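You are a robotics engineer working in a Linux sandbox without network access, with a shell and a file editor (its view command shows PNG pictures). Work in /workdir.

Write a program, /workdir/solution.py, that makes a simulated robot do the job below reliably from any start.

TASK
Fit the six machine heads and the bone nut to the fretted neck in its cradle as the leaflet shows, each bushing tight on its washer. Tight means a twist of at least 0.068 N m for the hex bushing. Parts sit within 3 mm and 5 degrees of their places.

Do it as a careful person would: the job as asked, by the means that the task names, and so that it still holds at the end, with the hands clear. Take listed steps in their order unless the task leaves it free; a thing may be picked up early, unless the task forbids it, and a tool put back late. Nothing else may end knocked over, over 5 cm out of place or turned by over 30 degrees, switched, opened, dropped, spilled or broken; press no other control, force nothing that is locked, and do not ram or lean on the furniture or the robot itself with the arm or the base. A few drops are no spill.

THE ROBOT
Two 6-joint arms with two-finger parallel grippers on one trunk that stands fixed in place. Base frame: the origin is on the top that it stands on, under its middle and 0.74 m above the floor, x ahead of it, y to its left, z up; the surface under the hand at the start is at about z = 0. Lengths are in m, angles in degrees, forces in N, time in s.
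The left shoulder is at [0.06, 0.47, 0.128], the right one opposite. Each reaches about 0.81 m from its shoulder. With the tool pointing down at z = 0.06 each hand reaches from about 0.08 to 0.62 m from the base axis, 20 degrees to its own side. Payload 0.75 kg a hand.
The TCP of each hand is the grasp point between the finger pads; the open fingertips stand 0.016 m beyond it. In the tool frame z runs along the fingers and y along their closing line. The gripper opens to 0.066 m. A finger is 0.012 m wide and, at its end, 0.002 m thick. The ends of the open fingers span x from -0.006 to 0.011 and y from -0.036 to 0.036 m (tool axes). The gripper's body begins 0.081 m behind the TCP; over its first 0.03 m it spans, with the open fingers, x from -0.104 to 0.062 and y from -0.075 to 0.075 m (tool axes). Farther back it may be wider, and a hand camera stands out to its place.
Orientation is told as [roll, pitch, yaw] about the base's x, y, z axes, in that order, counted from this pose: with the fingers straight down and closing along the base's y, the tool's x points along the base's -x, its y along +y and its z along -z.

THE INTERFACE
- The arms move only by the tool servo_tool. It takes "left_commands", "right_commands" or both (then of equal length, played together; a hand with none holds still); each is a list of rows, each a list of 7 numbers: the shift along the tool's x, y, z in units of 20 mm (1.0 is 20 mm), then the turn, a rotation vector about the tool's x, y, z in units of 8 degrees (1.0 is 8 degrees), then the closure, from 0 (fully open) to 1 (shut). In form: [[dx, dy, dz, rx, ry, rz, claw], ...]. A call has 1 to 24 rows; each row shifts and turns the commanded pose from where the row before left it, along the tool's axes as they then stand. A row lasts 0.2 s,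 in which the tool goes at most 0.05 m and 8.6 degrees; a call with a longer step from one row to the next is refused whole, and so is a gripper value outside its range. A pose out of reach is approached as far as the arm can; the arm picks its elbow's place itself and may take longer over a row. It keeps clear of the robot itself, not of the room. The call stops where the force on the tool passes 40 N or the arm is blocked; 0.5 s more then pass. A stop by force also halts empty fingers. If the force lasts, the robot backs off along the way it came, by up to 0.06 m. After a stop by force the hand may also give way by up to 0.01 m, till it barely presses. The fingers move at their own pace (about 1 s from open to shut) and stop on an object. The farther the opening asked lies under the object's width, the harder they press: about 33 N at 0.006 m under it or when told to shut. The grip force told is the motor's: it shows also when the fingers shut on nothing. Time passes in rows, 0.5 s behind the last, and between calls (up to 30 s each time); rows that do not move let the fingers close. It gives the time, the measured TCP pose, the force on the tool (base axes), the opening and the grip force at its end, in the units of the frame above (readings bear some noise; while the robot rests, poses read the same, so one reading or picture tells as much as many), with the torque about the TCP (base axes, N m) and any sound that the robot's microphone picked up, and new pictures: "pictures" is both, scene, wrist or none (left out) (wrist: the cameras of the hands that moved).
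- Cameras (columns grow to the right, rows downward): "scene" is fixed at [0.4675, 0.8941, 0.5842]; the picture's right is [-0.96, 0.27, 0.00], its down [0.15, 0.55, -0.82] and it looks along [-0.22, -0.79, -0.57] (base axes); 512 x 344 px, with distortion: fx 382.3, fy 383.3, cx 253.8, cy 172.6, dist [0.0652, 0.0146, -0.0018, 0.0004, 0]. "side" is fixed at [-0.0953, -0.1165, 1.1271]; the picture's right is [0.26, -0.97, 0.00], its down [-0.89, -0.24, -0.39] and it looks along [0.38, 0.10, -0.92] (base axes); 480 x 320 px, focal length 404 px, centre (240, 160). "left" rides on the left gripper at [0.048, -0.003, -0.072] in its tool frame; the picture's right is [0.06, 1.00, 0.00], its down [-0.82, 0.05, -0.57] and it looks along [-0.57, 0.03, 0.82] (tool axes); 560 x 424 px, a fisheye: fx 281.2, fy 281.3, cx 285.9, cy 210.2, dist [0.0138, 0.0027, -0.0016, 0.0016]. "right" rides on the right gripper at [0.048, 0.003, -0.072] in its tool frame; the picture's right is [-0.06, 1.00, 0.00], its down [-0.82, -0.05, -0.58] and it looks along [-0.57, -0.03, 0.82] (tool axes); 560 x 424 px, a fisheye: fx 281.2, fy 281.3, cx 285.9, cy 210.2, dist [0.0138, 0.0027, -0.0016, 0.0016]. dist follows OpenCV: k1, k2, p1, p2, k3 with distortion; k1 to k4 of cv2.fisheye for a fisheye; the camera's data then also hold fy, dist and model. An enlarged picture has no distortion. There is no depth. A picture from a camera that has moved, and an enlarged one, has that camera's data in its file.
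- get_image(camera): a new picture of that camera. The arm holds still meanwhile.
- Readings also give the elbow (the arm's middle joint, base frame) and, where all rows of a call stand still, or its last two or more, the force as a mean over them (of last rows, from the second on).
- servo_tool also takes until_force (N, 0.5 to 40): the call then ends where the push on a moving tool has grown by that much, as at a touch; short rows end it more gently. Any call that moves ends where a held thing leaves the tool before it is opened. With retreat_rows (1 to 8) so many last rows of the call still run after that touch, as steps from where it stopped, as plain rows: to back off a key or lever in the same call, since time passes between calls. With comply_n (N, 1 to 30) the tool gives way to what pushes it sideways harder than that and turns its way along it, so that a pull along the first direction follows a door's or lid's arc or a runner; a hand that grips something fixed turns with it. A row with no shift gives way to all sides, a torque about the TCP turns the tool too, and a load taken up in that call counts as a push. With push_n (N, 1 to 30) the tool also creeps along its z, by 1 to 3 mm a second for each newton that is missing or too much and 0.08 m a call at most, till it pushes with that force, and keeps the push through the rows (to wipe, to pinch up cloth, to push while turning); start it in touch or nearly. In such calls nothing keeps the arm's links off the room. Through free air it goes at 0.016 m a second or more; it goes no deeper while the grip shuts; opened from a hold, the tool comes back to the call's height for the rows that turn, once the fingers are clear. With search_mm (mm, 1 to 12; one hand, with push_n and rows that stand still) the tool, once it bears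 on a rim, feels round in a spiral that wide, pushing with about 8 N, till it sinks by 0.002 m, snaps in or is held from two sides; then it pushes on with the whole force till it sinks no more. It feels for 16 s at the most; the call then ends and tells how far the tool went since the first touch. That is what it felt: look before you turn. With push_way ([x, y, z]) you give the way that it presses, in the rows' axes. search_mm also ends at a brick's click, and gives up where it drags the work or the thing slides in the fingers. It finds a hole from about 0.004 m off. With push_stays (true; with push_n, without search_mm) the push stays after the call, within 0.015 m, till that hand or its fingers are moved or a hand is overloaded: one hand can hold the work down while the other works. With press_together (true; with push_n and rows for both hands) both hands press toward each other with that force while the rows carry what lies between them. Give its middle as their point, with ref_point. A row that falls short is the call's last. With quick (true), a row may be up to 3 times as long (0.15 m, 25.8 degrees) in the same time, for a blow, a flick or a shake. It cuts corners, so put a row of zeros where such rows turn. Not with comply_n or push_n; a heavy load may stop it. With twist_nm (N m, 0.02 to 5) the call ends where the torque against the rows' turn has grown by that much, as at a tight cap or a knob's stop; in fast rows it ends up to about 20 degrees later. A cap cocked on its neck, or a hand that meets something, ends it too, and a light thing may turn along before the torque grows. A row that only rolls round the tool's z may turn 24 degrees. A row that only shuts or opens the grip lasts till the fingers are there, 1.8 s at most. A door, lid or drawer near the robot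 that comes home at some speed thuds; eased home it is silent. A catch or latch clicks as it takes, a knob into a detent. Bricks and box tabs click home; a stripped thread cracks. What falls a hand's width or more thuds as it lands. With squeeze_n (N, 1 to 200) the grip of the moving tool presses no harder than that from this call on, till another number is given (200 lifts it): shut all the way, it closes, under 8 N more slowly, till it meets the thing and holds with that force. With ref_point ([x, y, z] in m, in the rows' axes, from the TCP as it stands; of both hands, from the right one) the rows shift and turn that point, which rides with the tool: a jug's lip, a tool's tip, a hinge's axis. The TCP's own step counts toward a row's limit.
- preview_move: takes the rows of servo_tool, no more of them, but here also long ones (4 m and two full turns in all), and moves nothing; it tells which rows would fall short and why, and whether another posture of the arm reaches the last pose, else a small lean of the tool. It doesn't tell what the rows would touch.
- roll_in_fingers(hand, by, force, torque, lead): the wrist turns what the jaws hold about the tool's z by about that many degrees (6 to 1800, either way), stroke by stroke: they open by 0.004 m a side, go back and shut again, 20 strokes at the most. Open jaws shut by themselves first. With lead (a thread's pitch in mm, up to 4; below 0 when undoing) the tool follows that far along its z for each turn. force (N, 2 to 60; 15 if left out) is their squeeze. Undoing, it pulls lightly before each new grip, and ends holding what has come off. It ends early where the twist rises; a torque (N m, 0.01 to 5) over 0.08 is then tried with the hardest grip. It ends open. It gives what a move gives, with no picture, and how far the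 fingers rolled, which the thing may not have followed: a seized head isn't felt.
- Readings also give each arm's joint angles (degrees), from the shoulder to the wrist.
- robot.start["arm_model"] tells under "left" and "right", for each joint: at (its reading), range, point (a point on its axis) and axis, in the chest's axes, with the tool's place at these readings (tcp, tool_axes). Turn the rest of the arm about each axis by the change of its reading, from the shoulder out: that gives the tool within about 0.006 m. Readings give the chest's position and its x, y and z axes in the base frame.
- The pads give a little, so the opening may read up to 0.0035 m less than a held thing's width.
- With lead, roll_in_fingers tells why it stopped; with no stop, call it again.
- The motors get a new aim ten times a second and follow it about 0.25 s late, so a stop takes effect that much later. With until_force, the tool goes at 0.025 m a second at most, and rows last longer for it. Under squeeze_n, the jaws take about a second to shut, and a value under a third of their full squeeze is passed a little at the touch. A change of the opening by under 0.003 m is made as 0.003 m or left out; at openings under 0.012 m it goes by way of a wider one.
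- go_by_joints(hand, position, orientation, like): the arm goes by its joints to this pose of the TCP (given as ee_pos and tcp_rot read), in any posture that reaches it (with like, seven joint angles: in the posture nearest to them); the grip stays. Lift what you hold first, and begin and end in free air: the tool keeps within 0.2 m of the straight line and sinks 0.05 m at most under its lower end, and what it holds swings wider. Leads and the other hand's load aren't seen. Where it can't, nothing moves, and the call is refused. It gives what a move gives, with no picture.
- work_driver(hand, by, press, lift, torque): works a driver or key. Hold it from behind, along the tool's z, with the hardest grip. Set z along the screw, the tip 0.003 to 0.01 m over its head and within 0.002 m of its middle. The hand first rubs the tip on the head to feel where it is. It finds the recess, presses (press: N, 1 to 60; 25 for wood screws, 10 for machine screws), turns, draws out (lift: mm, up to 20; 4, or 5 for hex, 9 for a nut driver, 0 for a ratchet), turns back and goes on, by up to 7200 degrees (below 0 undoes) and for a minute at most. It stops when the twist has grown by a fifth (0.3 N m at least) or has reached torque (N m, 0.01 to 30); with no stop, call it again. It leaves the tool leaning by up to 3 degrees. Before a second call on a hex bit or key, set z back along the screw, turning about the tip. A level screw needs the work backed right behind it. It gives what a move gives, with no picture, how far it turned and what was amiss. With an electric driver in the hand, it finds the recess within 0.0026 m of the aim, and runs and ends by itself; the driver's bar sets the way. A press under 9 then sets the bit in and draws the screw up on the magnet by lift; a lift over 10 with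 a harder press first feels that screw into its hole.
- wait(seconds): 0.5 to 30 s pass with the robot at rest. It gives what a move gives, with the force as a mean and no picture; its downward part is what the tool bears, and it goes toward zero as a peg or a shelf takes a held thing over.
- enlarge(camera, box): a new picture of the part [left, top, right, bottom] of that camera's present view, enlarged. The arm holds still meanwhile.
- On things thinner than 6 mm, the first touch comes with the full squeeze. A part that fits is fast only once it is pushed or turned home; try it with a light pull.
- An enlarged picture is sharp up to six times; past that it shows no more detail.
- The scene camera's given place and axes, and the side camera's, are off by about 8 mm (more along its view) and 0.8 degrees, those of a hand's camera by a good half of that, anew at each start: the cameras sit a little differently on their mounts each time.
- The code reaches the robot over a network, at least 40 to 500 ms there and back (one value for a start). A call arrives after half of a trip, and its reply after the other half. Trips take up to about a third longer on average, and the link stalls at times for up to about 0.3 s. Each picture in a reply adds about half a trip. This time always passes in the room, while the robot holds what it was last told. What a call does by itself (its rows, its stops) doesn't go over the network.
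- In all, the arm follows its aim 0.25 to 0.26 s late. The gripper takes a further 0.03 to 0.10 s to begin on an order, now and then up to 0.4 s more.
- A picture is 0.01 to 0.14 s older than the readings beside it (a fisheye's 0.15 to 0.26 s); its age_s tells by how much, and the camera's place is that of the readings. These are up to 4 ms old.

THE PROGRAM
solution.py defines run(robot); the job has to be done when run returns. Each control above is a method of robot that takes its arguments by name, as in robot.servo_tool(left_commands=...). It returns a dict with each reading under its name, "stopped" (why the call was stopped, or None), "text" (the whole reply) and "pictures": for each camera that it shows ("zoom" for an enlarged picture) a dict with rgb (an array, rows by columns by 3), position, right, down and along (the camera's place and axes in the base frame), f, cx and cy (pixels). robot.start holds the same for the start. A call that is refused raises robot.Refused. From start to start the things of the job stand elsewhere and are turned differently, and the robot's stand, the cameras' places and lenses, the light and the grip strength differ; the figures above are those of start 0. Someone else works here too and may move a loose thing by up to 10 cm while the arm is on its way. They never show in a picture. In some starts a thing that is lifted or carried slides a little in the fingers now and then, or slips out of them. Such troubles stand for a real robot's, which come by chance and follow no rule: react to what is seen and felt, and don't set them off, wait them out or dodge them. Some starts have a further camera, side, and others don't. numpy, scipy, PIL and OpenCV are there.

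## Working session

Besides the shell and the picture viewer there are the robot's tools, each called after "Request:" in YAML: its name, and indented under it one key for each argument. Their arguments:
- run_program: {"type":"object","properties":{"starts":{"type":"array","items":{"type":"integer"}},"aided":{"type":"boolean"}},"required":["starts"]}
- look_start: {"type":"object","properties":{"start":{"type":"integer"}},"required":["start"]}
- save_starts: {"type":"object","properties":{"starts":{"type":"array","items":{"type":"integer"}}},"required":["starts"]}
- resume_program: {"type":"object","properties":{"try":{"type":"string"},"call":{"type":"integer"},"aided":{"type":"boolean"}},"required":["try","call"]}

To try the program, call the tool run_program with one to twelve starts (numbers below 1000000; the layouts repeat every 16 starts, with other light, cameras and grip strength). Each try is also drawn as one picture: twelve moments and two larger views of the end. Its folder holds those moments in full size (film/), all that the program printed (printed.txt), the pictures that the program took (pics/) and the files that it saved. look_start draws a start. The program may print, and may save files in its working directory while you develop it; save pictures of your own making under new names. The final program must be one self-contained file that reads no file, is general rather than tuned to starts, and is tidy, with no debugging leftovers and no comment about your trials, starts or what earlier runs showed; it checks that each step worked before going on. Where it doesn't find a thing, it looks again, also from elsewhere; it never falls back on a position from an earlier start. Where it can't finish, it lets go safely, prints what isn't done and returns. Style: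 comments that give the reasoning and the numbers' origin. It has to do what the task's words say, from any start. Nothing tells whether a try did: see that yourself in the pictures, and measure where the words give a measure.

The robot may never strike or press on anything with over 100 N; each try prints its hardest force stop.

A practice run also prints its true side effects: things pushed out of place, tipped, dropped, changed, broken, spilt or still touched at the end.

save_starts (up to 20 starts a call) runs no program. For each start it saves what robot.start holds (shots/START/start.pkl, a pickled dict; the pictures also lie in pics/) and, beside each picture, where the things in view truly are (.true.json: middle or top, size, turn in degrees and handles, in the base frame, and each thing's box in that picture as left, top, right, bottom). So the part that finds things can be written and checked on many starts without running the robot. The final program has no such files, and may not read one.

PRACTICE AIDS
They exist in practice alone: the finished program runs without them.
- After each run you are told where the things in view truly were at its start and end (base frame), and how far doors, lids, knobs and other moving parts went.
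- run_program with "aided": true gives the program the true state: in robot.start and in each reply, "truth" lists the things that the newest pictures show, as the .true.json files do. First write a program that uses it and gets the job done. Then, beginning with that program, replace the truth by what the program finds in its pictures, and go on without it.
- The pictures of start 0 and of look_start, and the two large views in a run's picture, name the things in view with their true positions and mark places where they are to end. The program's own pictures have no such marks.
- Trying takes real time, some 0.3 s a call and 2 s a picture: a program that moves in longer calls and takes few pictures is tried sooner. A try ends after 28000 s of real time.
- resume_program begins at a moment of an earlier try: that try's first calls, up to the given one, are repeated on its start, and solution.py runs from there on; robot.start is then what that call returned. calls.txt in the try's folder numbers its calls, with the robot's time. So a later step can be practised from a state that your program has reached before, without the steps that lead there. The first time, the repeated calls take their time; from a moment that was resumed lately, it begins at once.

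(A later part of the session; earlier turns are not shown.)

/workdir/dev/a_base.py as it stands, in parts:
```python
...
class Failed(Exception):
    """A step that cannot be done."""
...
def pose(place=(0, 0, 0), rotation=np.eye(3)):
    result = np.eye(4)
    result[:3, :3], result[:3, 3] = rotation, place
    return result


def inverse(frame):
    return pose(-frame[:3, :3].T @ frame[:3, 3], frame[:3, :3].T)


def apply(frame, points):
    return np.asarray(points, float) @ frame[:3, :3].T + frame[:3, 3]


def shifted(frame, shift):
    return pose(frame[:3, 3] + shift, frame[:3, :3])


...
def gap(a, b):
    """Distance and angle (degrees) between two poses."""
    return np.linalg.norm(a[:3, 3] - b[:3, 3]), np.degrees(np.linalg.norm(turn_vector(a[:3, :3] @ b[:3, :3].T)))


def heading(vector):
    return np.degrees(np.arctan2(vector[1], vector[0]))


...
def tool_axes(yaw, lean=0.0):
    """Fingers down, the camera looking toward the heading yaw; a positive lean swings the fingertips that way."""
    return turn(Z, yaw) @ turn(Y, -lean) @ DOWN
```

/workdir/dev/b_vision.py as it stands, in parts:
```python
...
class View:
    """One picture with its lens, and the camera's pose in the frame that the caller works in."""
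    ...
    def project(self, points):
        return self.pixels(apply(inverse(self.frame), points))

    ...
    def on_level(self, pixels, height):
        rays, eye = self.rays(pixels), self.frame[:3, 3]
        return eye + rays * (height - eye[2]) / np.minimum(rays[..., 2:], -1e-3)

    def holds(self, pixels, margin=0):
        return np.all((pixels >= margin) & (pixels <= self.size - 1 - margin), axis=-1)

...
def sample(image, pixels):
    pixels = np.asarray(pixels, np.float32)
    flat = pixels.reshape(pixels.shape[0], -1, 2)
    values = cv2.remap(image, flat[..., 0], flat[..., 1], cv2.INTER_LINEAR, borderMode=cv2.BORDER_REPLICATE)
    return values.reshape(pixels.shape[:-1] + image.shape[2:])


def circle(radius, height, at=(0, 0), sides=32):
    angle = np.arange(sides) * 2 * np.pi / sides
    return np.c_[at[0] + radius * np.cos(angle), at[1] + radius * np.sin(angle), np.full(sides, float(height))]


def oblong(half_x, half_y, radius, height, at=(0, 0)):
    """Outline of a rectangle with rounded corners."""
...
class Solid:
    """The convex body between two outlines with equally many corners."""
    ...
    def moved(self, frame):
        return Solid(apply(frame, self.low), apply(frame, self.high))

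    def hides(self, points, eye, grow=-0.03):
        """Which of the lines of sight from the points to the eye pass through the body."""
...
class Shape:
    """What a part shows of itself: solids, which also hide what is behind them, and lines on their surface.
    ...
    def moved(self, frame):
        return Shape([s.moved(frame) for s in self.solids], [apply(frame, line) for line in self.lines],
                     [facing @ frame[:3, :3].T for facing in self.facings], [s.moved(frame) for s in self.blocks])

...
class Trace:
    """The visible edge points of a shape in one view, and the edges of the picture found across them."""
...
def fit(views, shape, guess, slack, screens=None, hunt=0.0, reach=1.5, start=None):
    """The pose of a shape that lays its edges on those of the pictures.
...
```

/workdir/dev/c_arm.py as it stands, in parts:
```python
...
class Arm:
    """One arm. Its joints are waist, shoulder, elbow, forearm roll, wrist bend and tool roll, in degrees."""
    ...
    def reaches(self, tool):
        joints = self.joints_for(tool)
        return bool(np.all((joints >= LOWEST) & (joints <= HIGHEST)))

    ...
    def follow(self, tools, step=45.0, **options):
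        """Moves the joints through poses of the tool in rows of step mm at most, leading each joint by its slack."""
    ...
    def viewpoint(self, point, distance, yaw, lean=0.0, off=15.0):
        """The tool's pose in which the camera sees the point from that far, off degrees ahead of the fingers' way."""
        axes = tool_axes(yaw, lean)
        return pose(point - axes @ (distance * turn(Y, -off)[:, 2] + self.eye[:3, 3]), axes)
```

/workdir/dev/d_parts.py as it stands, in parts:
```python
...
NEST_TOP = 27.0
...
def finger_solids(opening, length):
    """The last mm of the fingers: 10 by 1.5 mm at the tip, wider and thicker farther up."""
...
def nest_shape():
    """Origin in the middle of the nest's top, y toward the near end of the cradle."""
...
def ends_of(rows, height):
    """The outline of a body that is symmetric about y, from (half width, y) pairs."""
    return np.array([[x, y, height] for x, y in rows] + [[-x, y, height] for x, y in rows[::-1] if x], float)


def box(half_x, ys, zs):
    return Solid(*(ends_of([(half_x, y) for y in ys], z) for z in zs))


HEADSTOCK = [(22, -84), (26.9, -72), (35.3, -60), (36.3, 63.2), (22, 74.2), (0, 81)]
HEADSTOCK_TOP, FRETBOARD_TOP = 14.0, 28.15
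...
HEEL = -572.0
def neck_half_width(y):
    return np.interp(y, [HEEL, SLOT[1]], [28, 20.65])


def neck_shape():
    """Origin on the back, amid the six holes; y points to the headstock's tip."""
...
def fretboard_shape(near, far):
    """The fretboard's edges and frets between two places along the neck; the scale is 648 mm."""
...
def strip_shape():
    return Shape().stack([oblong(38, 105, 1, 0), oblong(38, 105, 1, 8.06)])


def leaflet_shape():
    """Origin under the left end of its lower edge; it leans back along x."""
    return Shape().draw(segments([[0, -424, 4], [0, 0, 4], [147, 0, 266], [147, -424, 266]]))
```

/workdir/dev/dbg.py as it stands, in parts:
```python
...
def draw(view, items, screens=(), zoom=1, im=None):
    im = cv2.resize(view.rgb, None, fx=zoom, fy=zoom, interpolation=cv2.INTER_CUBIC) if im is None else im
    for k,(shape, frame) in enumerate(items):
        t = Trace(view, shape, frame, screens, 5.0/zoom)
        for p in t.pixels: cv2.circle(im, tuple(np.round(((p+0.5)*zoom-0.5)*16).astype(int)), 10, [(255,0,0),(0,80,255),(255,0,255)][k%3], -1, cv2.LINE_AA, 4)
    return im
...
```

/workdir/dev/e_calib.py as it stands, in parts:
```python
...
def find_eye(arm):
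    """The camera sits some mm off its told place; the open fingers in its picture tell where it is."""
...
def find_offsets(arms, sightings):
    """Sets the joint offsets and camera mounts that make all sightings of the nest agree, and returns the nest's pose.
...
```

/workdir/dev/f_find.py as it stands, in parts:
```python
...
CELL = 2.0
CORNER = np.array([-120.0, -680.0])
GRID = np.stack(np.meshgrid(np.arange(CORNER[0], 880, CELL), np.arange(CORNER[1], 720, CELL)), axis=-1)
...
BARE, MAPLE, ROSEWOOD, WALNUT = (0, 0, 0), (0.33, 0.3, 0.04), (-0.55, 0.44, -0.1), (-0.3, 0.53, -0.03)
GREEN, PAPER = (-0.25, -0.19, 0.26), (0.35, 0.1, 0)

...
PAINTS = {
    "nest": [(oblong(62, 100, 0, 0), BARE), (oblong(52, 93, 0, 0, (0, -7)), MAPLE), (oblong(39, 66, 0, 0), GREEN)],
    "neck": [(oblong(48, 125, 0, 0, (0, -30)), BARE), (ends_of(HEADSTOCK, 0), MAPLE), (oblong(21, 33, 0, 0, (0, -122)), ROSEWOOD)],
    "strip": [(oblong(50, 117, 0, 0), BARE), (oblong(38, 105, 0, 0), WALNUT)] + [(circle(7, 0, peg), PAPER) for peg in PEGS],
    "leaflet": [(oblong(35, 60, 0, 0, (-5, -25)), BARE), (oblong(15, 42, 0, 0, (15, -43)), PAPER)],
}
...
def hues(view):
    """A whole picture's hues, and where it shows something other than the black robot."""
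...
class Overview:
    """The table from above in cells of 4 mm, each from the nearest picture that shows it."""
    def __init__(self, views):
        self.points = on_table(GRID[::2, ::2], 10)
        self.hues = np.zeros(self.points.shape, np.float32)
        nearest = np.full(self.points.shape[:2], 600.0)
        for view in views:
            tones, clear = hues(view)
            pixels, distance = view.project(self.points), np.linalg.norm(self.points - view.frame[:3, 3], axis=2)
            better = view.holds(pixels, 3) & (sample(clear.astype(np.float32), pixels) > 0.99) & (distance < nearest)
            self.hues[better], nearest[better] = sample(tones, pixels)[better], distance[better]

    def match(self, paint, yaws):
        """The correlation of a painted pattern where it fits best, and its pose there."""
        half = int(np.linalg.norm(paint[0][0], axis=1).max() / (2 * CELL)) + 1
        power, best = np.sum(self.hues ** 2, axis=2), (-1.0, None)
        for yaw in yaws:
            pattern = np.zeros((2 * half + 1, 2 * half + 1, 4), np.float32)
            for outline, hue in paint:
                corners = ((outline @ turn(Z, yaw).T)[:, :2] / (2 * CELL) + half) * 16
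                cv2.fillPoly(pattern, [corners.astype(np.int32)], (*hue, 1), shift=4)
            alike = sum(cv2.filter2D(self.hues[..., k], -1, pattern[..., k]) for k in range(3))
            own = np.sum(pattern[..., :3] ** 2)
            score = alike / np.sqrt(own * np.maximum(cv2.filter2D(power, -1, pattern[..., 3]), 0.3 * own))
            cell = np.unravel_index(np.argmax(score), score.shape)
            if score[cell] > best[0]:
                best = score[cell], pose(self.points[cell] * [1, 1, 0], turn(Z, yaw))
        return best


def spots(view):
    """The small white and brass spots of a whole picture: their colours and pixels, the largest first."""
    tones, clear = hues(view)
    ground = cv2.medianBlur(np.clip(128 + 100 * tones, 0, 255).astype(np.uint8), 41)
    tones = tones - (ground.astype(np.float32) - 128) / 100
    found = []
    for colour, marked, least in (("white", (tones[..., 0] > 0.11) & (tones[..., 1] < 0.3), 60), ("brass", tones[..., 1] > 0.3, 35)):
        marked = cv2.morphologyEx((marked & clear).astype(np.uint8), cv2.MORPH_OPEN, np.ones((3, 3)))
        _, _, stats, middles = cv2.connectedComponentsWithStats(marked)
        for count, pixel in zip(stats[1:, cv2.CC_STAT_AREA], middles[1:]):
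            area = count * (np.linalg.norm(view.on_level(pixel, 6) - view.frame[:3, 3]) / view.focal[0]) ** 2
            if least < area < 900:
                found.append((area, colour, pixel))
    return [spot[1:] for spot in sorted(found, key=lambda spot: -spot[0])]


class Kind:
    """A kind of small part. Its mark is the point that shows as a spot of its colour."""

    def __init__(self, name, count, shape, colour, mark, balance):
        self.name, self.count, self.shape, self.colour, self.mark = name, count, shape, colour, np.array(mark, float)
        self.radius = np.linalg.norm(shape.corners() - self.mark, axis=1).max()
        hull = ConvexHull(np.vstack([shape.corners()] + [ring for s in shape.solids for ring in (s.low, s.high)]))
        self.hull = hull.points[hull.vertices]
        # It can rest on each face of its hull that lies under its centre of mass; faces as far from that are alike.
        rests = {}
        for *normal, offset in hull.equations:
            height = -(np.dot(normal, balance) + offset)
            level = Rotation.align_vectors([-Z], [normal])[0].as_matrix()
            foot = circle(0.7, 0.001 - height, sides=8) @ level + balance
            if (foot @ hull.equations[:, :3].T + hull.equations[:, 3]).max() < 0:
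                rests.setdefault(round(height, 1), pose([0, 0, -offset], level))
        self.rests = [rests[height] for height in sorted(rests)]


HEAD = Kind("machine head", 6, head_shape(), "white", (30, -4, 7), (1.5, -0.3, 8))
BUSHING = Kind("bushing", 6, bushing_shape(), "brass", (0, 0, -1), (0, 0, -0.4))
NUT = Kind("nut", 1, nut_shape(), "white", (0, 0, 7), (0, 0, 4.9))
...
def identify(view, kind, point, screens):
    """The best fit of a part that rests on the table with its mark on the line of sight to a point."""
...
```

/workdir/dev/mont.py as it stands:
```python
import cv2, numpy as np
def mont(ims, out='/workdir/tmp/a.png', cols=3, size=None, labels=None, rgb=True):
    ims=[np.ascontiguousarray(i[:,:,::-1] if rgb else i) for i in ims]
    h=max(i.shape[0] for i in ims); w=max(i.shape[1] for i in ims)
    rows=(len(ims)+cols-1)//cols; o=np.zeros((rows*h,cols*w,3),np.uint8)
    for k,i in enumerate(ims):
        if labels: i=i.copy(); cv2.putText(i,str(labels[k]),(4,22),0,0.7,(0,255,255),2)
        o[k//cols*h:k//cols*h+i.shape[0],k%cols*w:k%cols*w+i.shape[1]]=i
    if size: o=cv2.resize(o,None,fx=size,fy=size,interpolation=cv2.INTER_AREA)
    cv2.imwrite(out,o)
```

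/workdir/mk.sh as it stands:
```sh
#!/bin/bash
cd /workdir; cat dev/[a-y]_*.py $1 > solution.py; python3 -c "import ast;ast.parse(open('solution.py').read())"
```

View /workdir/tmp/a.png

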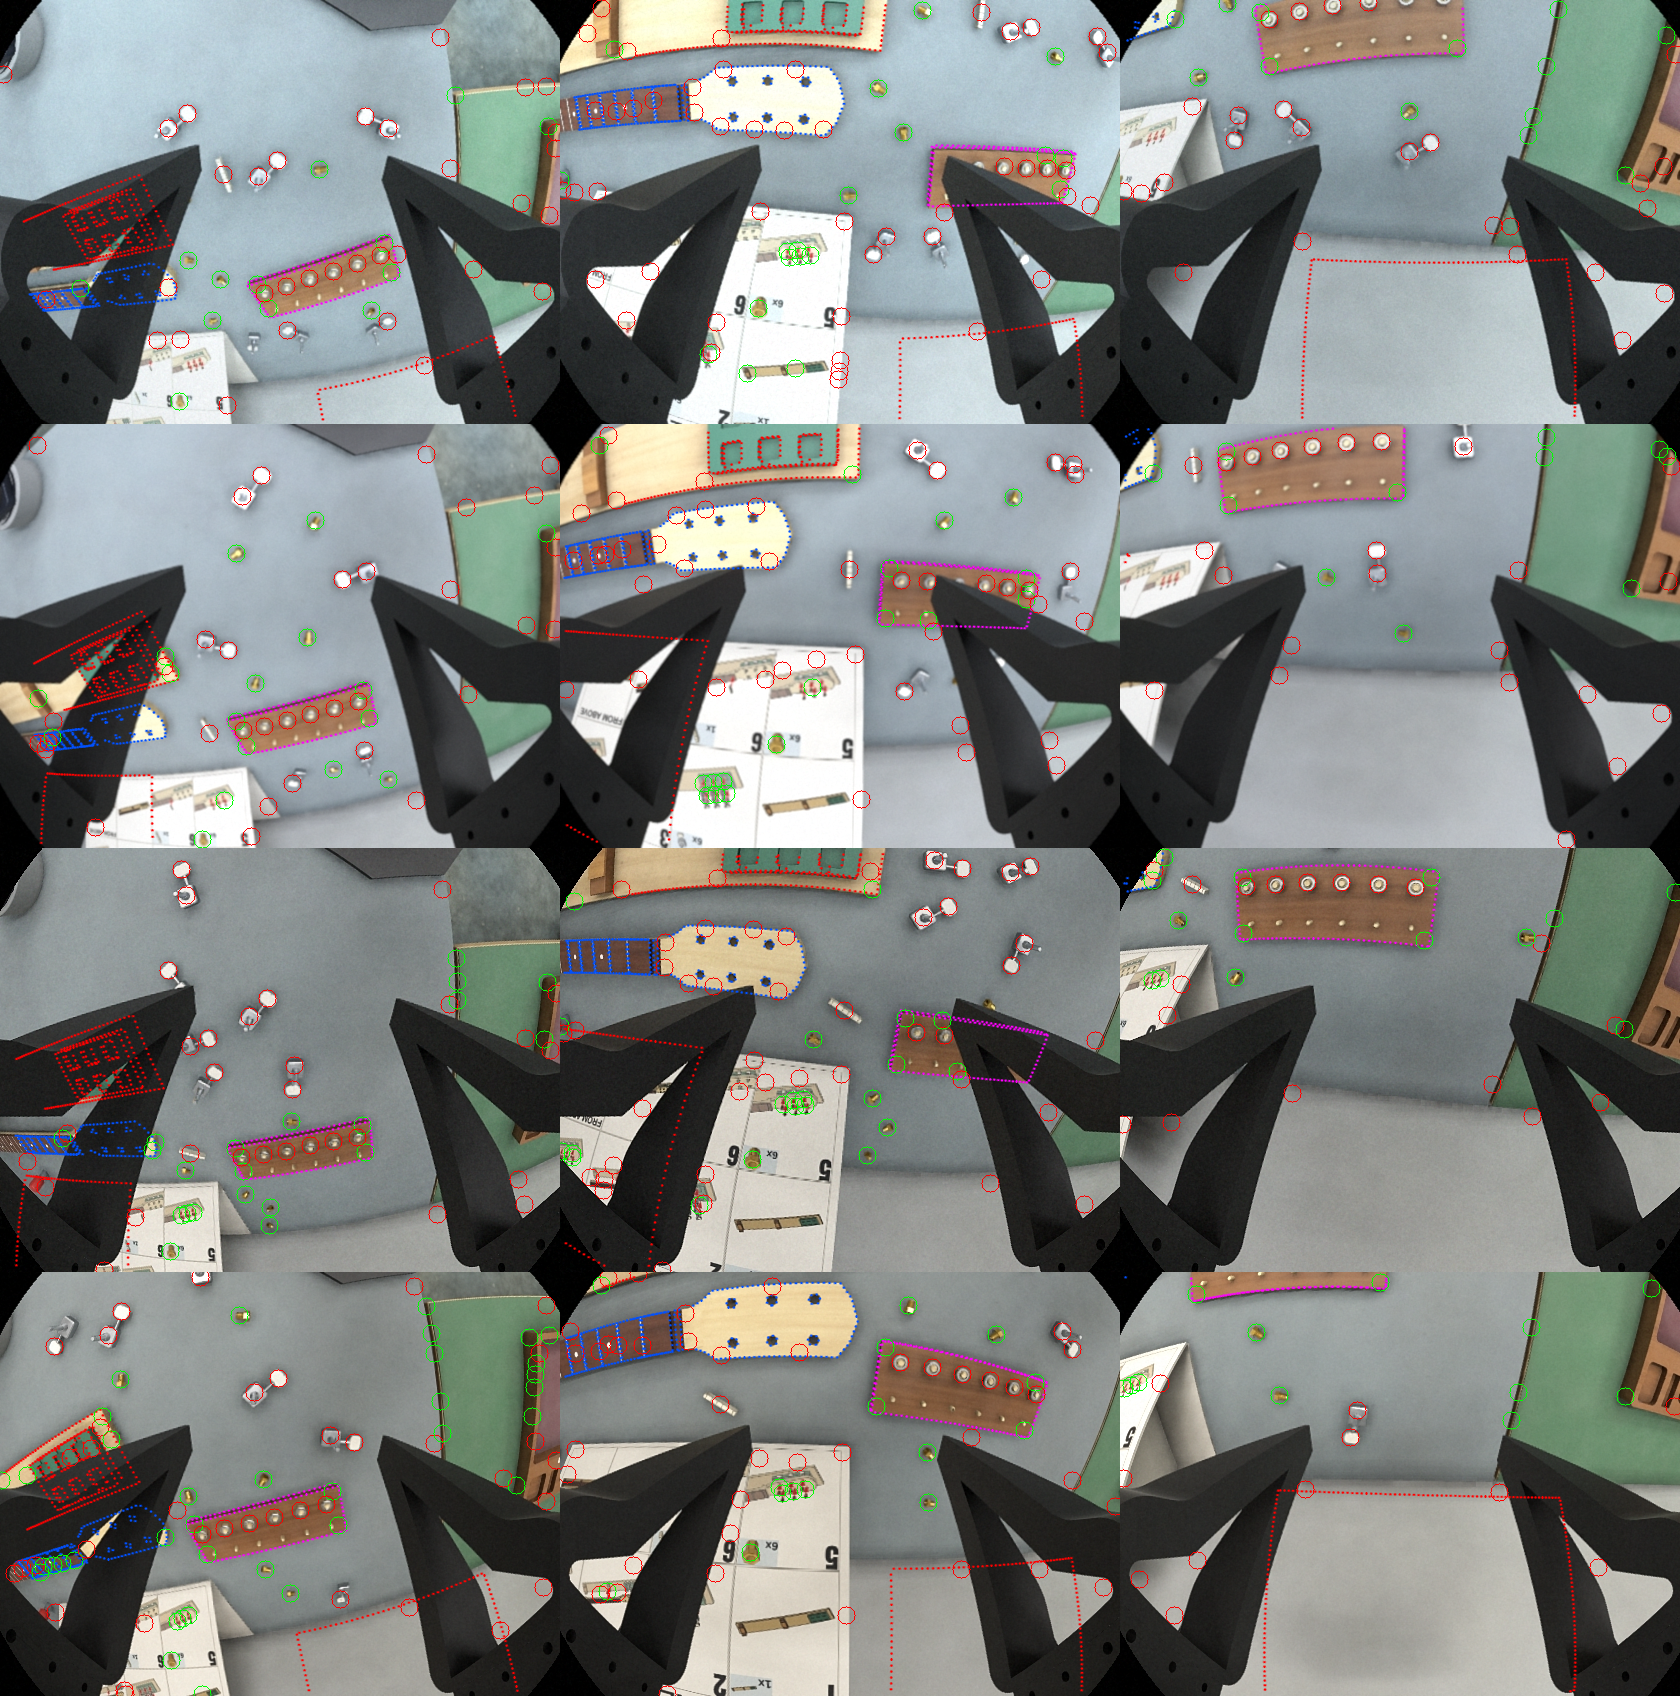

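```bash
cd /workdir && python3 - <<'E'
p='dev/f_find.py'; s=open(p).read()
s=s.replace('''    "leaflet": [(oblong(35, 60, 0, 0, (-5, -25)), BARE), (oblong(15, 42, 0, 0, (15, -43)), PAPER)],''','''    "leaflet": [(oblong(40, 110, 0, 0, (10, 10)), BARE), (oblong(25, 50, 0, 0, (25, -50)), PAPER)],''')
s=s.replace('''            self.hues[better], nearest[better] = sample(tones, pixels)[better], distance[better]
''','''            self.hues[better], nearest[better] = sample(tones, pixels)[better], distance[better]
        self.power = np.sum(self.hues ** 2, axis=2) + np.float32(0.1) * (nearest == 600)  # unseen is not the same as bare
''')
s=s.replace('''        power, best = np.sum(self.hues ** 2, axis=2), (-1.0, None)
''','''        best = (-1.0, None)
''').replace("cv2.filter2D(power,","cv2.filter2D(self.power,")
old=s[s.index("def spots"):s.index("class Kind")]
new='''def spots(view):
    """The small white and brass spots with bare table about them: their colours and places, the largest first."""
    tones, clear = hues(view)
    bare = (np.abs(tones - [-0.05, 0, 0]) < [0.25, 0.1, 0.07]).all(2).astype(np.float32)
    tones = tones - (cv2.medianBlur(np.clip(128 + 100 * tones, 0, 255).astype(np.uint8), 41) - 128.0) / 100
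    found = []
    for colour, marked, least in (("white", (tones[..., 0] > 0.11) & (tones[..., 1] < 0.3), 60), ("brass", tones[..., 1] > 0.3, 35)):
        marked = cv2.morphologyEx((marked & clear).astype(np.uint8), cv2.MORPH_OPEN, np.ones((3, 3)))
        _, _, stats, middles = cv2.connectedComponentsWithStats(marked)
        for count, pixel in zip(stats[1:, cv2.CC_STAT_AREA], middles[1:]):
            point = view.on_level(pixel, 6)
            distance = np.linalg.norm(point - view.frame[:3, 3])
            area = count * (distance / view.focal[0]) ** 2
            if least < area < 900 and distance < 480 and view.holds(pixel, 12):
                ring = view.project(circle(16 if colour == "white" else 11, 6, point))[None]
                if sample(bare, ring).mean() > 0.55 and sample(clear.astype(np.float32), ring).min() > 0.5:
                    found.append((area, colour, point))
    return [spot[1:] for spot in sorted(found, key=lambda spot: -spot[0])]


'''
s=s.replace(old,new)
open(p,'w').write(s)
E
cat > dev/g_bench.py <<'E'


# ---------------------------------------------------------------- what stands where

class Part:
    def __init__(self, kind, frame):
        self.kind, self.frame, self.fitted = kind, frame, False

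    def solids(self):
        return [solid.moved(self.frame) for solid in self.kind.shape.solids]

    def covers(self, point, eye):
        return any(solid.hides(point[None], eye, grow=4)[0] for solid in self.solids())


def cradle_solids():
    """Board, nest, middle rest and heel block, from the middle of the nest's top."""
    return [box(52, (-573, 87), (-27, -13)), box(39, (-66, 66), (-13, 0)), box(42, (-256, -228), (-13, 18)),
            box(46, (-542, -513), (-13, 18))]


def neck_solids():
    rows = [(neck_half_width(y), y) for y in (HEEL, -84)]
    return [Solid(ends_of(HEADSTOCK[2:], 0), ends_of(HEADSTOCK[2:], HEADSTOCK_TOP)), box(35, (-84, -60), (0, HEADSTOCK_TOP)),
            Solid(ends_of(rows, 0), ends_of(rows, FRETBOARD_TOP))]


def strip_solids():
    return strip_shape().solids + [Solid(circle(radius, 0, peg + [x, 0, 0], 8), circle(radius, 22.5, peg + [x, 0, 0], 8))
                                   for peg in PEGS for x, radius in ((0, 4), (40, 4))]


def leaflet_solids():
    """The easel: its sheet leans back to a ridge, and its prop comes down 190 mm behind the sheet's foot."""
    return [Solid(*([[-4, y, 0], [145, y, 270], [192, y, 0]] for y in (-426, 2)))]


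def column(radius, height, at):
    return Solid(circle(radius, 0, at, 12), circle(radius, height, at, 12))


# The robot's camera mast, and the two arms' feet with their turrets.
ROBOT_SOLIDS = [column(58, 900, (0, 0))] + [column(radius, height, (60, y)) for y in (-470, 470) for radius, height in ((105, 22), (62, 170))]


class Relief:
    """The height of the highest thing over each cell. A pose that is free here can be reached straight from above."""

    def __init__(self, solids, margin=2.0):
        self.heights = np.zeros(GRID.shape[:2])
        for solid in solids:
            corners = (np.vstack([solid.low, solid.high])[:, :2] - CORNER) / CELL
            low, high = np.maximum(corners.min(0) - 3, 0).astype(int), np.maximum(corners.max(0) + 4, 0).astype(int)
            patch = np.s_[low[1]:high[1], low[0]:high[0]]
            sideways, up = solid.normals[:, :2], solid.normals[:, 2]
            room = solid.limits + margin * np.linalg.norm(sideways, axis=1) - GRID[patch] @ sideways.T
            level = room / np.where(np.abs(up) < 1e-6, 1e-6, up)
            top = np.minimum(level[..., up > -1e-6].min(-1), max(solid.low[:, 2].max(), solid.high[:, 2].max()))
            inside = top > level[..., up <= -1e-6].max(-1, initial=-1)
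            self.heights[patch] = np.maximum(self.heights[patch], np.where(inside, top, 0))

    def under(self, points):
        cells = np.clip(np.rint((points[..., :2] - CORNER) / CELL).astype(int), 0, np.array(GRID.shape[1::-1]) - 1)
        return self.heights[cells[..., 1], cells[..., 0]]

    def room(self, points):
        return np.min(points[..., 2] - self.under(points))


class Bench:
    """The poses of the large things, and the small parts that have been found."""

    SHAPES = {"nest": nest_shape(), "neck": neck_shape() + fretboard_shape(-102, -300), "strip": strip_shape(),
              "leaflet": leaflet_shape(), "wall": Shape().draw([[0, 0, 0], [0, 330, 0]])}
    SOLIDS = {"nest": cradle_solids(), "neck": neck_solids(), "strip": strip_solids(), "leaflet": leaflet_solids(),
              "wall": [box(150, (-900, 900), (0, 900)).moved(pose([147, 0, 0]))]}

    def __init__(self):
        self.frames, self.parts = {}, []

    def solids(self, without=()):
        large = [solid.moved(frame) for name, frame in self.frames.items() if name not in without for solid in self.SOLIDS[name]]
        return large + [solid for part in self.parts if part not in without for solid in part.solids()]

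    def relief(self, without=()):
        return Relief(ROBOT_SOLIDS + self.solids(without))

    def lacks(self, kind):
        return kind.count - sum(part.kind is kind for part in self.parts)

    def find_large(self, views, screens, names):
        """Finds large things by their colours and then by their edges, and tells whether all were found."""
        overview, found = Overview(views), 0
        for name in names:
            score, frame = overview.match(PAINTS[name], range(0, 360, 4) if name in ("neck", "strip") else range(-16, 17, 4))
            frame = shifted(frame, Z * NEST_TOP * (name == "nest"))
            edges = fit(views, self.SHAPES[name], frame, (8, 8, 1, 0.3, 0.3, 4), screens, reach=10)
            note("large", name, score, edges.share, edges.frame[:3, 3], heading(edges.frame[:3, 0]))
            if score > 0.55 and edges.share > 0.5:
                self.frames[name], found = edges.frame, found + 1
        return found == len(names)

    def find_wall(self, views, screens):
        """The wall stands behind the easel's prop; where its foot doesn't show, it is taken to touch the prop."""
        nearest = apply(self.frames["leaflet"], [[192, 0, 0], [192, -424, 0]])[:, 0].max()
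        fits = [fit(views, self.SHAPES["wall"], pose([nearest + x, 150, 0]), (15, 0.1, 0.1, 0.1, 0.1, 1.5), screens, reach=8)
                for x in range(0, 80, 12)]
        note("wall", nearest, [(round(f.share, 2), round(f.frame[0, 3])) for f in fits])
        self.frames["wall"] = next((f.frame for f in fits if f.share > 0.5), pose([nearest, 0, 0]))

    def find_parts(self, arm, view, kinds):
        """Takes a close look at each spot of the picture that no known thing explains."""
        eye = view.frame[:3, 3]
        for colour, point in spots(view):
            wanted = [kind for kind in kinds if kind.colour == colour and self.lacks(kind)]
            if not wanted or any(solid.hides(point[None], eye, grow=3)[0] for solid in self.solids()):
                continue
            close = arm.look(point, max(kind.radius for kind in wanted) + 10)
            found, kind = max(((identify(close, kind, point, arm.screens()), kind) for kind in wanted),
                              key=lambda pair: pair[0].share)
            note("spot", colour, point, kind.name, found.share, found.count, found.frame[:3, 3], found.frame[2, 2], view=close, items=[(kind.shape, found.frame)])
            twice = any(np.linalg.norm(part.frame[:2, 3] - found.frame[:2, 3]) < 9 for part in self.parts)
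            if found.share > 0.72 and not twice:
                self.parts.append(Part(kind, found.frame))
E
cat > dev/y_note.py <<'E'


import pickle, time
np.set_printoptions(precision=2, suppress=True, linewidth=200)
DEV = {"n": 0, "calls": 0, "t": 0.0}


def note(*words, view=None, items=(), screens=()):
    words = " ".join("%.2f" % w if isinstance(w, (float, np.floating)) else str(w) for w in words)
    tag = ""
    if view is not None:
        DEV["n"] += 1
        tag = " #%d" % DEV["n"]
        im = view.rgb.copy()
        for k, (shape, frame) in enumerate(items):
            for p in Trace(view, shape, frame, screens, 6.0).pixels:
                cv2.circle(im, tuple(np.round(p * 16).astype(int).tolist()), 12, [(255, 0, 0), (0, 80, 255), (255, 0, 255)][k % 3], -1, cv2.LINE_AA, 4)
        cv2.imwrite("n%03d.jpg" % DEV["n"], im[:, :, ::-1])
        with open("views.pkl", "ab") as f:
            pickle.dump((DEV["n"], {**view.__dict__, "rgb": cv2.imencode(".jpg", view.rgb, [1, 97])[1], "blurred": {}, "sloped": {}}, [frame for _, frame in items], [(s.low, s.high) for s in screens]), f)
    with open("log.txt", "a") as f:
        f.write("[%d %.0f] %s%s\n" % (DEV["calls"], DEV["t"], words, tag))


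class Counted:
    def __init__(self, robot):
        self.robot = robot

    def __getattr__(self, name):
        thing = getattr(self.robot, name)
        if name in ("start", "Refused"):
            return thing

        def call(**k):
            DEV["calls"] += 1
            reply = thing(**k)
            DEV["t"] = reply.get("t", DEV["t"])
            if reply.get("truth"):
                DEV["truth"] = reply["truth"]
            if reply.get("stopped"):
                note("STOPPED", name, reply["stopped"])
            for line in reply["text"].split("\n"):
                if "sound" in line.lower() or "hear" in line.lower():
                    note("SOUND", line[:200])
            return reply
        return call
E
cat > dev/h_job.py <<'E'


# ---------------------------------------------------------------- the job

PARKED = {"left": pose((300, 330, 230), tool_axes(0)), "right": pose((300, -330, 230), tool_axes(0))}
# Where the left hand stands to see the table, as x, y, yaw and lean; the later ones look behind what hid something.
LOOKOUTS = [(400, 120, 0, -5), (180, 60, -30, -10), (230, 330, -20, -10), (400, 380, 0, -10), (560, 380, 0, -5),
            (440, 160, -70, 0), (520, 250, -20, 5), (300, 480, 20, -10), (250, 150, -90, -10), (330, 250, 30, -10), (500, 500, 0, 0)]
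# The looks at the nest that tell each arm's errors, as distance, yaw, lean and angle off the fingers' way.
NEST_LOOKS = {"left": [(200, -60, 0, 15), (200, -60, 25, 30), (200, -130, 0, 15), (200, -150, 25, 30), (330, -60, 0, 50),
                       (200, 20, 25, 30), (200, 60, 0, 15), (200, -60, -30, 28)],
              "right": [(200, 0, 0, 25), (200, 60, 0, 25), (200, 60, 20, 30), (200, 130, 10, 30), (330, 60, 10, 40)]}
KINDS = (HEAD, BUSHING, NUT)


class Job:
    def __init__(self, robot):
        self.robot, self.bench = robot, Bench()
        self.left, self.right = self.arms = [Arm(robot, side) for side in ("left", "right")]

    def lookouts(self):
        """Takes the left hand from lookout to lookout, and gives all pictures so far with what screens them."""
        views, screens = [], []
        for x, y, yaw, lean in LOOKOUTS:
            self.left.follow([pose((x, y, 230), tool_axes(yaw, lean))], rest=1)
            views.append(self.left.look())
            screens.append(self.left.screens())
            yield views, screens

    def calibrate(self):
        for arm in self.arms:
            find_eye(arm)
        self.right.follow([PARKED["right"]])
        if not any(len(views) > 1 and self.bench.find_large(views[-1:], screens[-1:], ["nest"]) for views, screens in self.lookouts()):
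            raise Failed("the cradle is not in sight")
        sightings = []
        for arm in self.arms:
            for look in NEST_LOOKS[arm.side]:
                nest = self.bench.frames["nest"]
                tool = arm.viewpoint(nest[:3, 3], *look)
                if not arm.reaches(tool):
                    continue
                arm.follow([tool], rest=1)
                view, shape, screens = arm.look(nest[:3, 3], 80), Bench.SHAPES["nest"], [arm.screens()]
                found = fit([view], shape, nest, (10, 10, 10, 4, 4, 4), screens, hunt=26, reach=4)
                found = fit([view], shape, found.frame, (10, 10, 10, 3, 3, 3), screens)
                note("nest", arm.side, look, found.share, found.frame[:3, 3] - nest[:3, 3], gap(found.frame, nest)[1], view=view, items=[(shape, found.frame)])
                if found.share > 0.72:
                    sightings.append((arm, arm.joints, inverse(view.frame) @ found.frame))
                    self.bench.frames["nest"] = find_offsets(self.arms, sightings)
            note("offsets", arm.offsets)
            if sum(sighting[0] is arm for sighting in sightings) < 3:
                raise Failed("the %s camera does not show the nest" % arm.side)
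            arm.follow([PARKED[arm.side]])

    def survey(self):
        bench = self.bench
        for views, screens in self.lookouts():
            bench.find_parts(self.left, views[-1], KINDS)
            note("lookout", view=views[-1])
            if len(views) >= 5 and "wall" not in bench.frames and bench.find_large(views, screens, ["neck", "strip", "leaflet"]):
                bench.find_wall(views, screens)
            if "wall" in bench.frames and not any(map(bench.lacks, KINDS)):
                return
        raise Failed("not all parts are in sight")
E
cat > tmp/exp5.py <<'E'


def run(robot):
    job=Job(Counted(robot))
    try:
        job.calibrate(); job.survey()
    except Failed as e: note('FAILED',e)
    pickle.dump((job.bench.frames,[(p.kind.name,p.frame) for p in job.bench.parts],[(a.offsets,a.eye) for a in job.arms]),open('bench.pkl','wb'))
    print(DEV['t'],[job.bench.lacks(k) for k in KINDS],list(job.bench.frames))
E
cat > tmp/a.py <<'E'
exec(open('/workdir/dev/dbg.py').read())
def note(*a,**k): print(*a)
CAL=pickle.load(open('tmp/cal3.pkl','rb'))
ims=[]
for s in (2,3,5,6):
    L=pickle.load(open(f'runs/007_start{s}/log.pkl','rb'))[0]
    V=[View(L[i]['pic'],CAL[s,'left'][1][i]) for i in range(2,7)]
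    S=[[so.moved(v.frame@inverse(CAL[s,'left'][0])) for so in finger_solids(66,85)] for v in V]
    b=Bench(); b.find_large(V[3:4],S[3:4],['nest']); b.find_large(V,S,['neck','strip','leaflet']); b.find_wall(V,S)
    for v,sc in list(zip(V,S))[::2]:
        im=draw(v,[(b.SHAPES[n],f) for n,f in b.frames.items()],sc)
        for c,p in spots(v): cv2.circle(im,tuple(v.project(p).astype(int).tolist()),9,(255,0,0) if c=='white' else (0,255,0),1)
        ims.append(im)
mont(ims,cols=3)
E
python3 tmp/a.py
```

```text
large nest 0.6781255 0.9672318931409839 [299.66  46.15  27.1 ] -0.477823054699387
large neck 0.8397802 0.947937519529835 [410.15  21.79  -0.08] 0.3832515423590937
large strip 0.9109278 0.9249935236957982 [470.61 315.99  -1.74] 8.0116602672797
large leaflet 0.78695273 0.5181462111359154 [791.79 134.93  -0.01] 0.5846580938141295
wall 988.1114692455305 [(np.float64(0.02), 986), (np.float64(0.04), 1015), (np.float64(0.05), 1019), (np.float64(0.06), 1021), (np.float64(0.04), 1043), (np.float64(0.04), 1049), (np.float64(0.04), 1052)]
large nest 0.6811266 0.9648497503392064 [294.99  46.96  26.93] 0.11010900006956592
large neck 0.87273353 0.9298143303385661 [407.22 -16.92  -0.35] -0.008333760302811301
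large strip 0.90735316 0.985799621594607 [475.16 269.28   1.1 ] 0.2559171316283082
large leaflet 0.7950965 0.39641389329918275 [778.12 158.46   0.47] 1.5242975374220735Traceback (most recent call last):
  File "/workdir/tmp/a.py", line 9, in <module>
    b=Bench(); b.find_large(V[3:4],S[3:4],['nest']); b.find_large(V,S,['neck','strip','leaflet']); b.find_wall(V,S)
                                                                                                   ~~~~~~~~~~~^^^^^
  File "/workdir/dev/g_bench.py", line 105, in find_wall
    nearest = apply(self.frames["leaflet"], [[192, 0, 0], [192, -424, 0]])[:, 0].max()
                    ~~~~~~~~~~~^^^^^^^^^^^
KeyError: 'leaflet'
```

View /workdir/tmp/a.png

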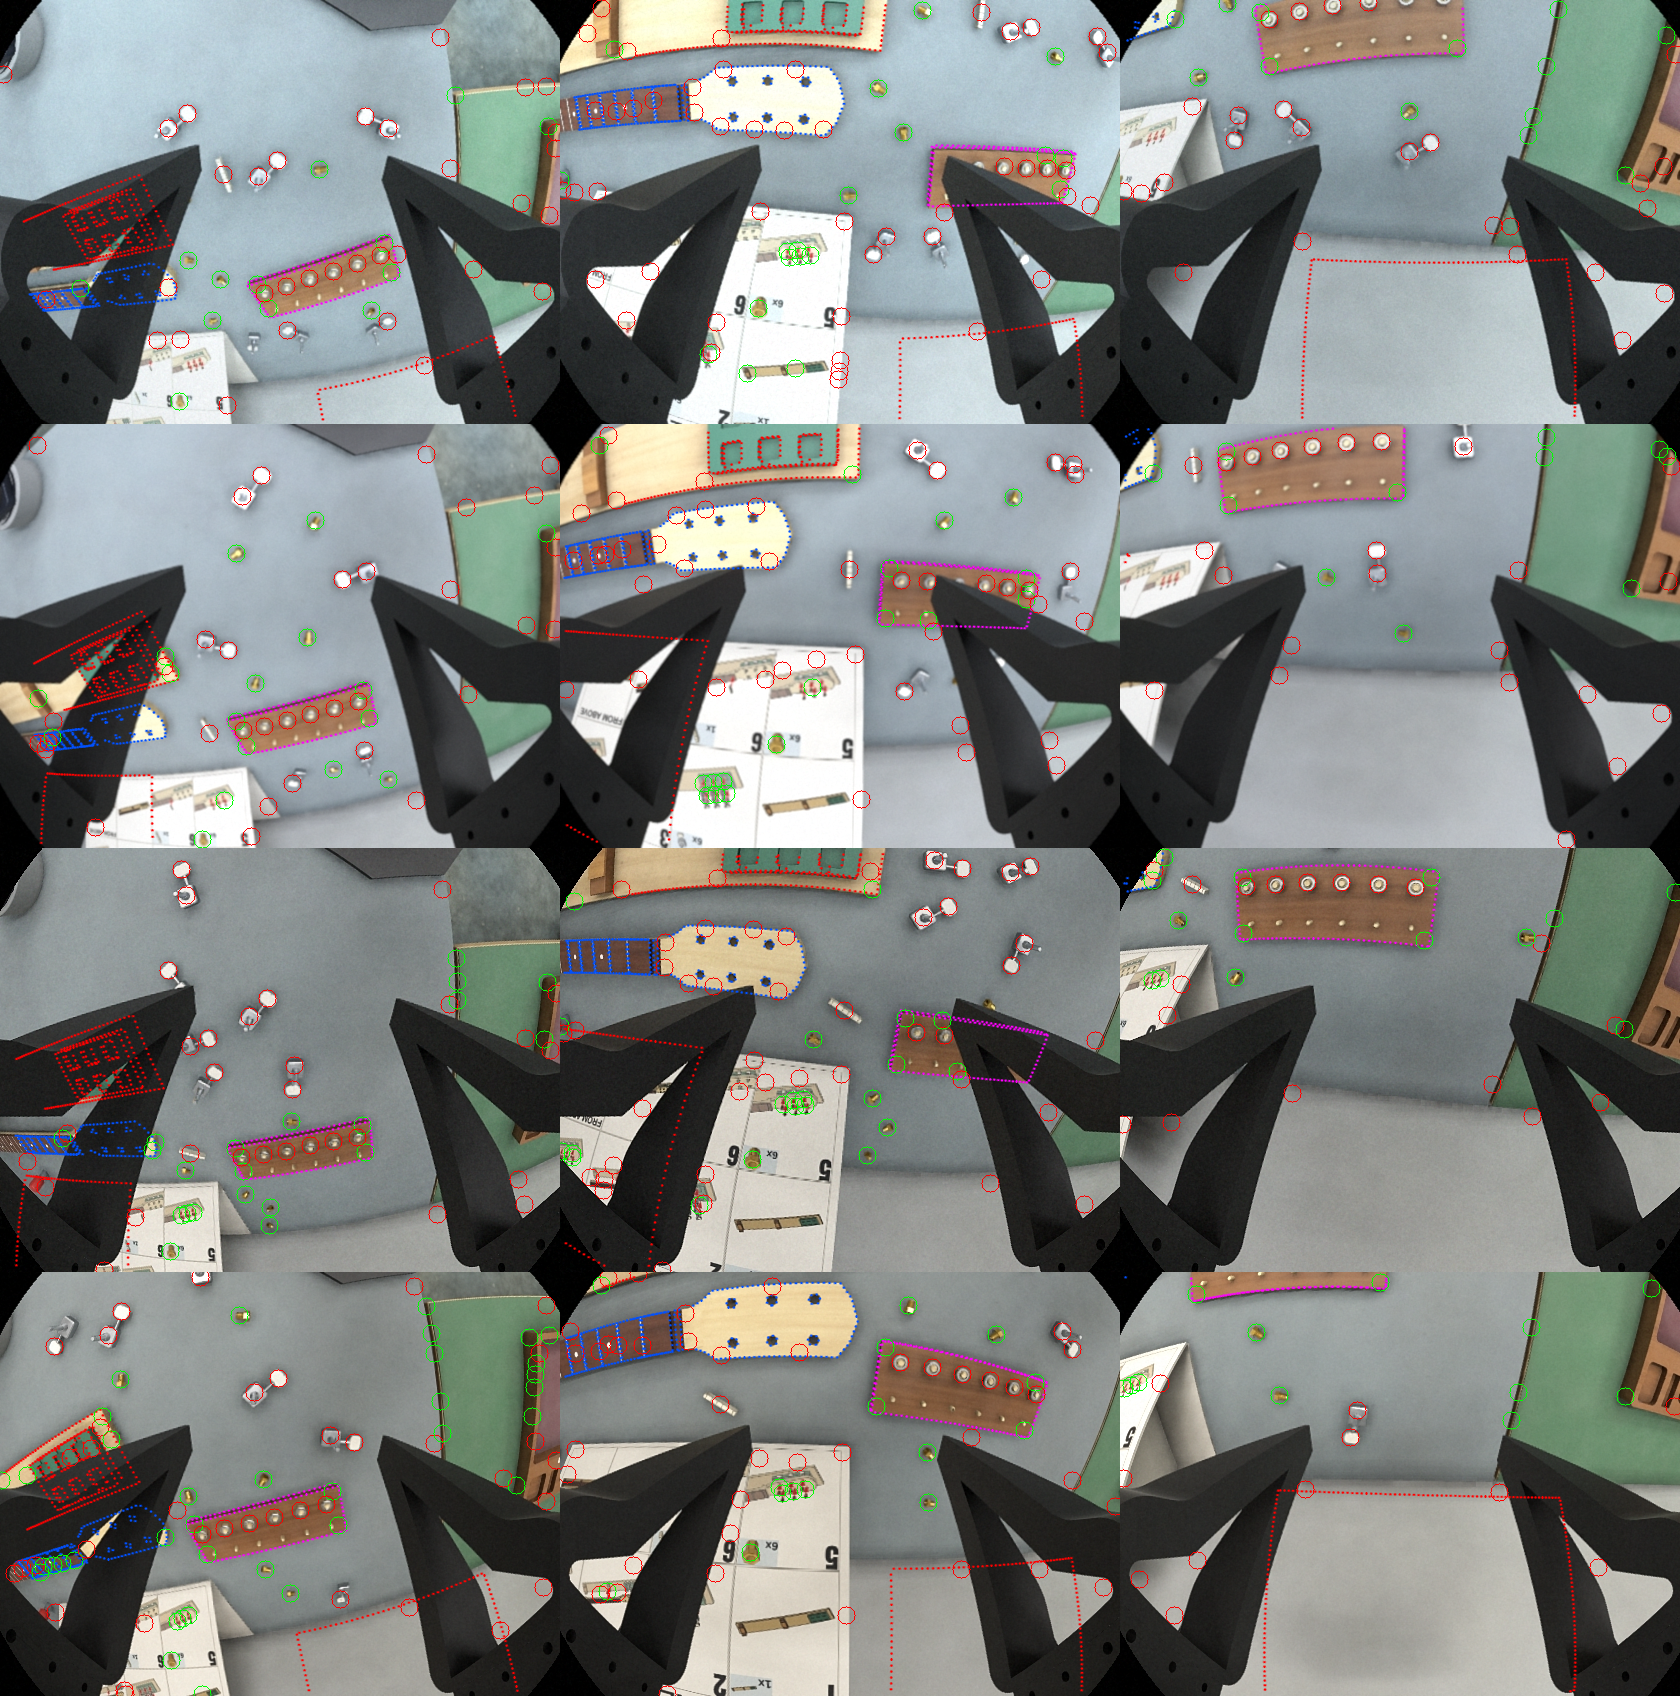

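```bash
cd /workdir && sed -i 's/"leaflet": \[.*/"leaflet": [(oblong(24, 80, 0, 0, (-8, 20)), BARE), (oblong(8, 30, 0, 0, (8, -30)), PAPER)],/' dev/f_find.py && rm tmp/a.png && sed -i 's/^mont(ims,cols=3)/mont(ims[:6]+ims[9:],cols=3,size=.8)/' tmp/a.py && python3 tmp/a.py | grep -v 'nest\|neck\|strip' | sed 's/np.float64//g'
```

```text
large leaflet 0.6217797 0.43102187598884867 [529.08 -89.87  -0.1 ] 18.02382866980577Traceback (most recent call last):
  File "/workdir/tmp/a.py", line 9, in <module>
    b=Bench(); b.find_large(V[3:4],S[3:4],['nest']); b.find_large(V,S,['neck','strip','leaflet']); b.find_wall(V,S)
                                                                                                   ~~~~~~~~~~~^^^^^
  File "/workdir/dev/g_bench.py", line 105, in find_wall
    nearest = apply(self.frames["leaflet"], [[192, 0, 0], [192, -424, 0]])[:, 0].max()
                    ~~~~~~~~~~~^^^^^^^^^^^
KeyError: 'leaflet'
```

```bash
cd /workdir && python3 - <<'E'
p='dev/f_find.py'; s=open(p).read()
import re
s=re.sub(r'    "leaflet": .*\n','',s)
s=s.replace('''        return best


def spots''','''        return best

    def paper_corner(self, relief):
        """The near left corner of the wide white area that is none of the known things; the wall lies farther back."""
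        white = (self.hues[..., 0] > 0.17) & (self.hues[..., 1] < 0.25) & (relief.under(self.points) == 0)
        wide = cv2.morphologyEx(white.astype(np.uint8), cv2.MORPH_OPEN, np.ones((5, 9))) > 0
        wide &= self.points[..., 0] > self.points[relief.under(self.points) > 0][:, 0].mean()
        points = self.points[wide]
        return (1.0, pose(points[np.argmax(points @ [-5, 1, 0])] * [1, 1, 0])) if len(points) else (0.0, pose())


def spots''')
s=s.replace("GREEN, PAPER = (-0.25, -0.19, 0.26), (0.35, 0.1, 0)","GREEN, STEEL = (-0.25, -0.19, 0.26), (0.3, 0.1, 0)").replace("peg), PAPER)","peg), STEEL)")
open(p,'w').write(s)
p='dev/g_bench.py'; s=open(p).read()
s=s.replace('''            score, frame = overview.match(PAINTS[name], range(0, 360, 4) if name in ("neck", "strip") else range(-16, 17, 4))
''','''            if name == "leaflet":
                score, frame = overview.paper_corner(Relief(self.solids(), margin=6))
            else:
                score, frame = overview.match(PAINTS[name], range(-20, 21, 4) if name == "nest" else range(0, 360, 4))
''')
open(p,'w').write(s)
E
python3 tmp/a.py | grep -v 'nest\|neck\|strip' | sed 's/np.float64//g'
```

```text
large leaflet 1.0 0.9259522024969387 [548.82 125.53  -0.82] -0.1511720949225068
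wall 740.8223779266265 [((0.75), 756), ((0.76), 756), ((0.83), 764), ((0.83), 764), ((0.83), 765), ((0.41), 783), ((0.39), 798)]
large leaflet 1.0 0.9856170053862556 [550.14 147.63   0.17] -1.2474579105973536
wall 742.0979414025498 [((0.8), 764), ((0.8), 764), ((0.79), 764), ((0.8), 764), ((0.8), 764), ((0.45), 787), ((0.23), 803)]
large leaflet 1.0 0.9367580445156699 [554.9  120.94  -0.79] -0.29495684518239274
wall 746.8930705227607 [((0.88), 756), ((0.88), 756), ((0.85), 768), ((0.86), 768), ((0.86), 768), ((0.42), 793), ((0.4), 791)]
large leaflet 1.0 0.990450449720954 [503.94 127.45  -2.48] -1.0836420327137433
wall 695.9083333456205 [((0.88), 702), ((0.88), 702), ((0.89), 715), ((0.89), 715), ((0.63), 720), ((0.43), 738), ((0.34), 753)]
```

```bash
cd /workdir && ./mk.sh tmp/exp5.py
```

```text
(no output)
```

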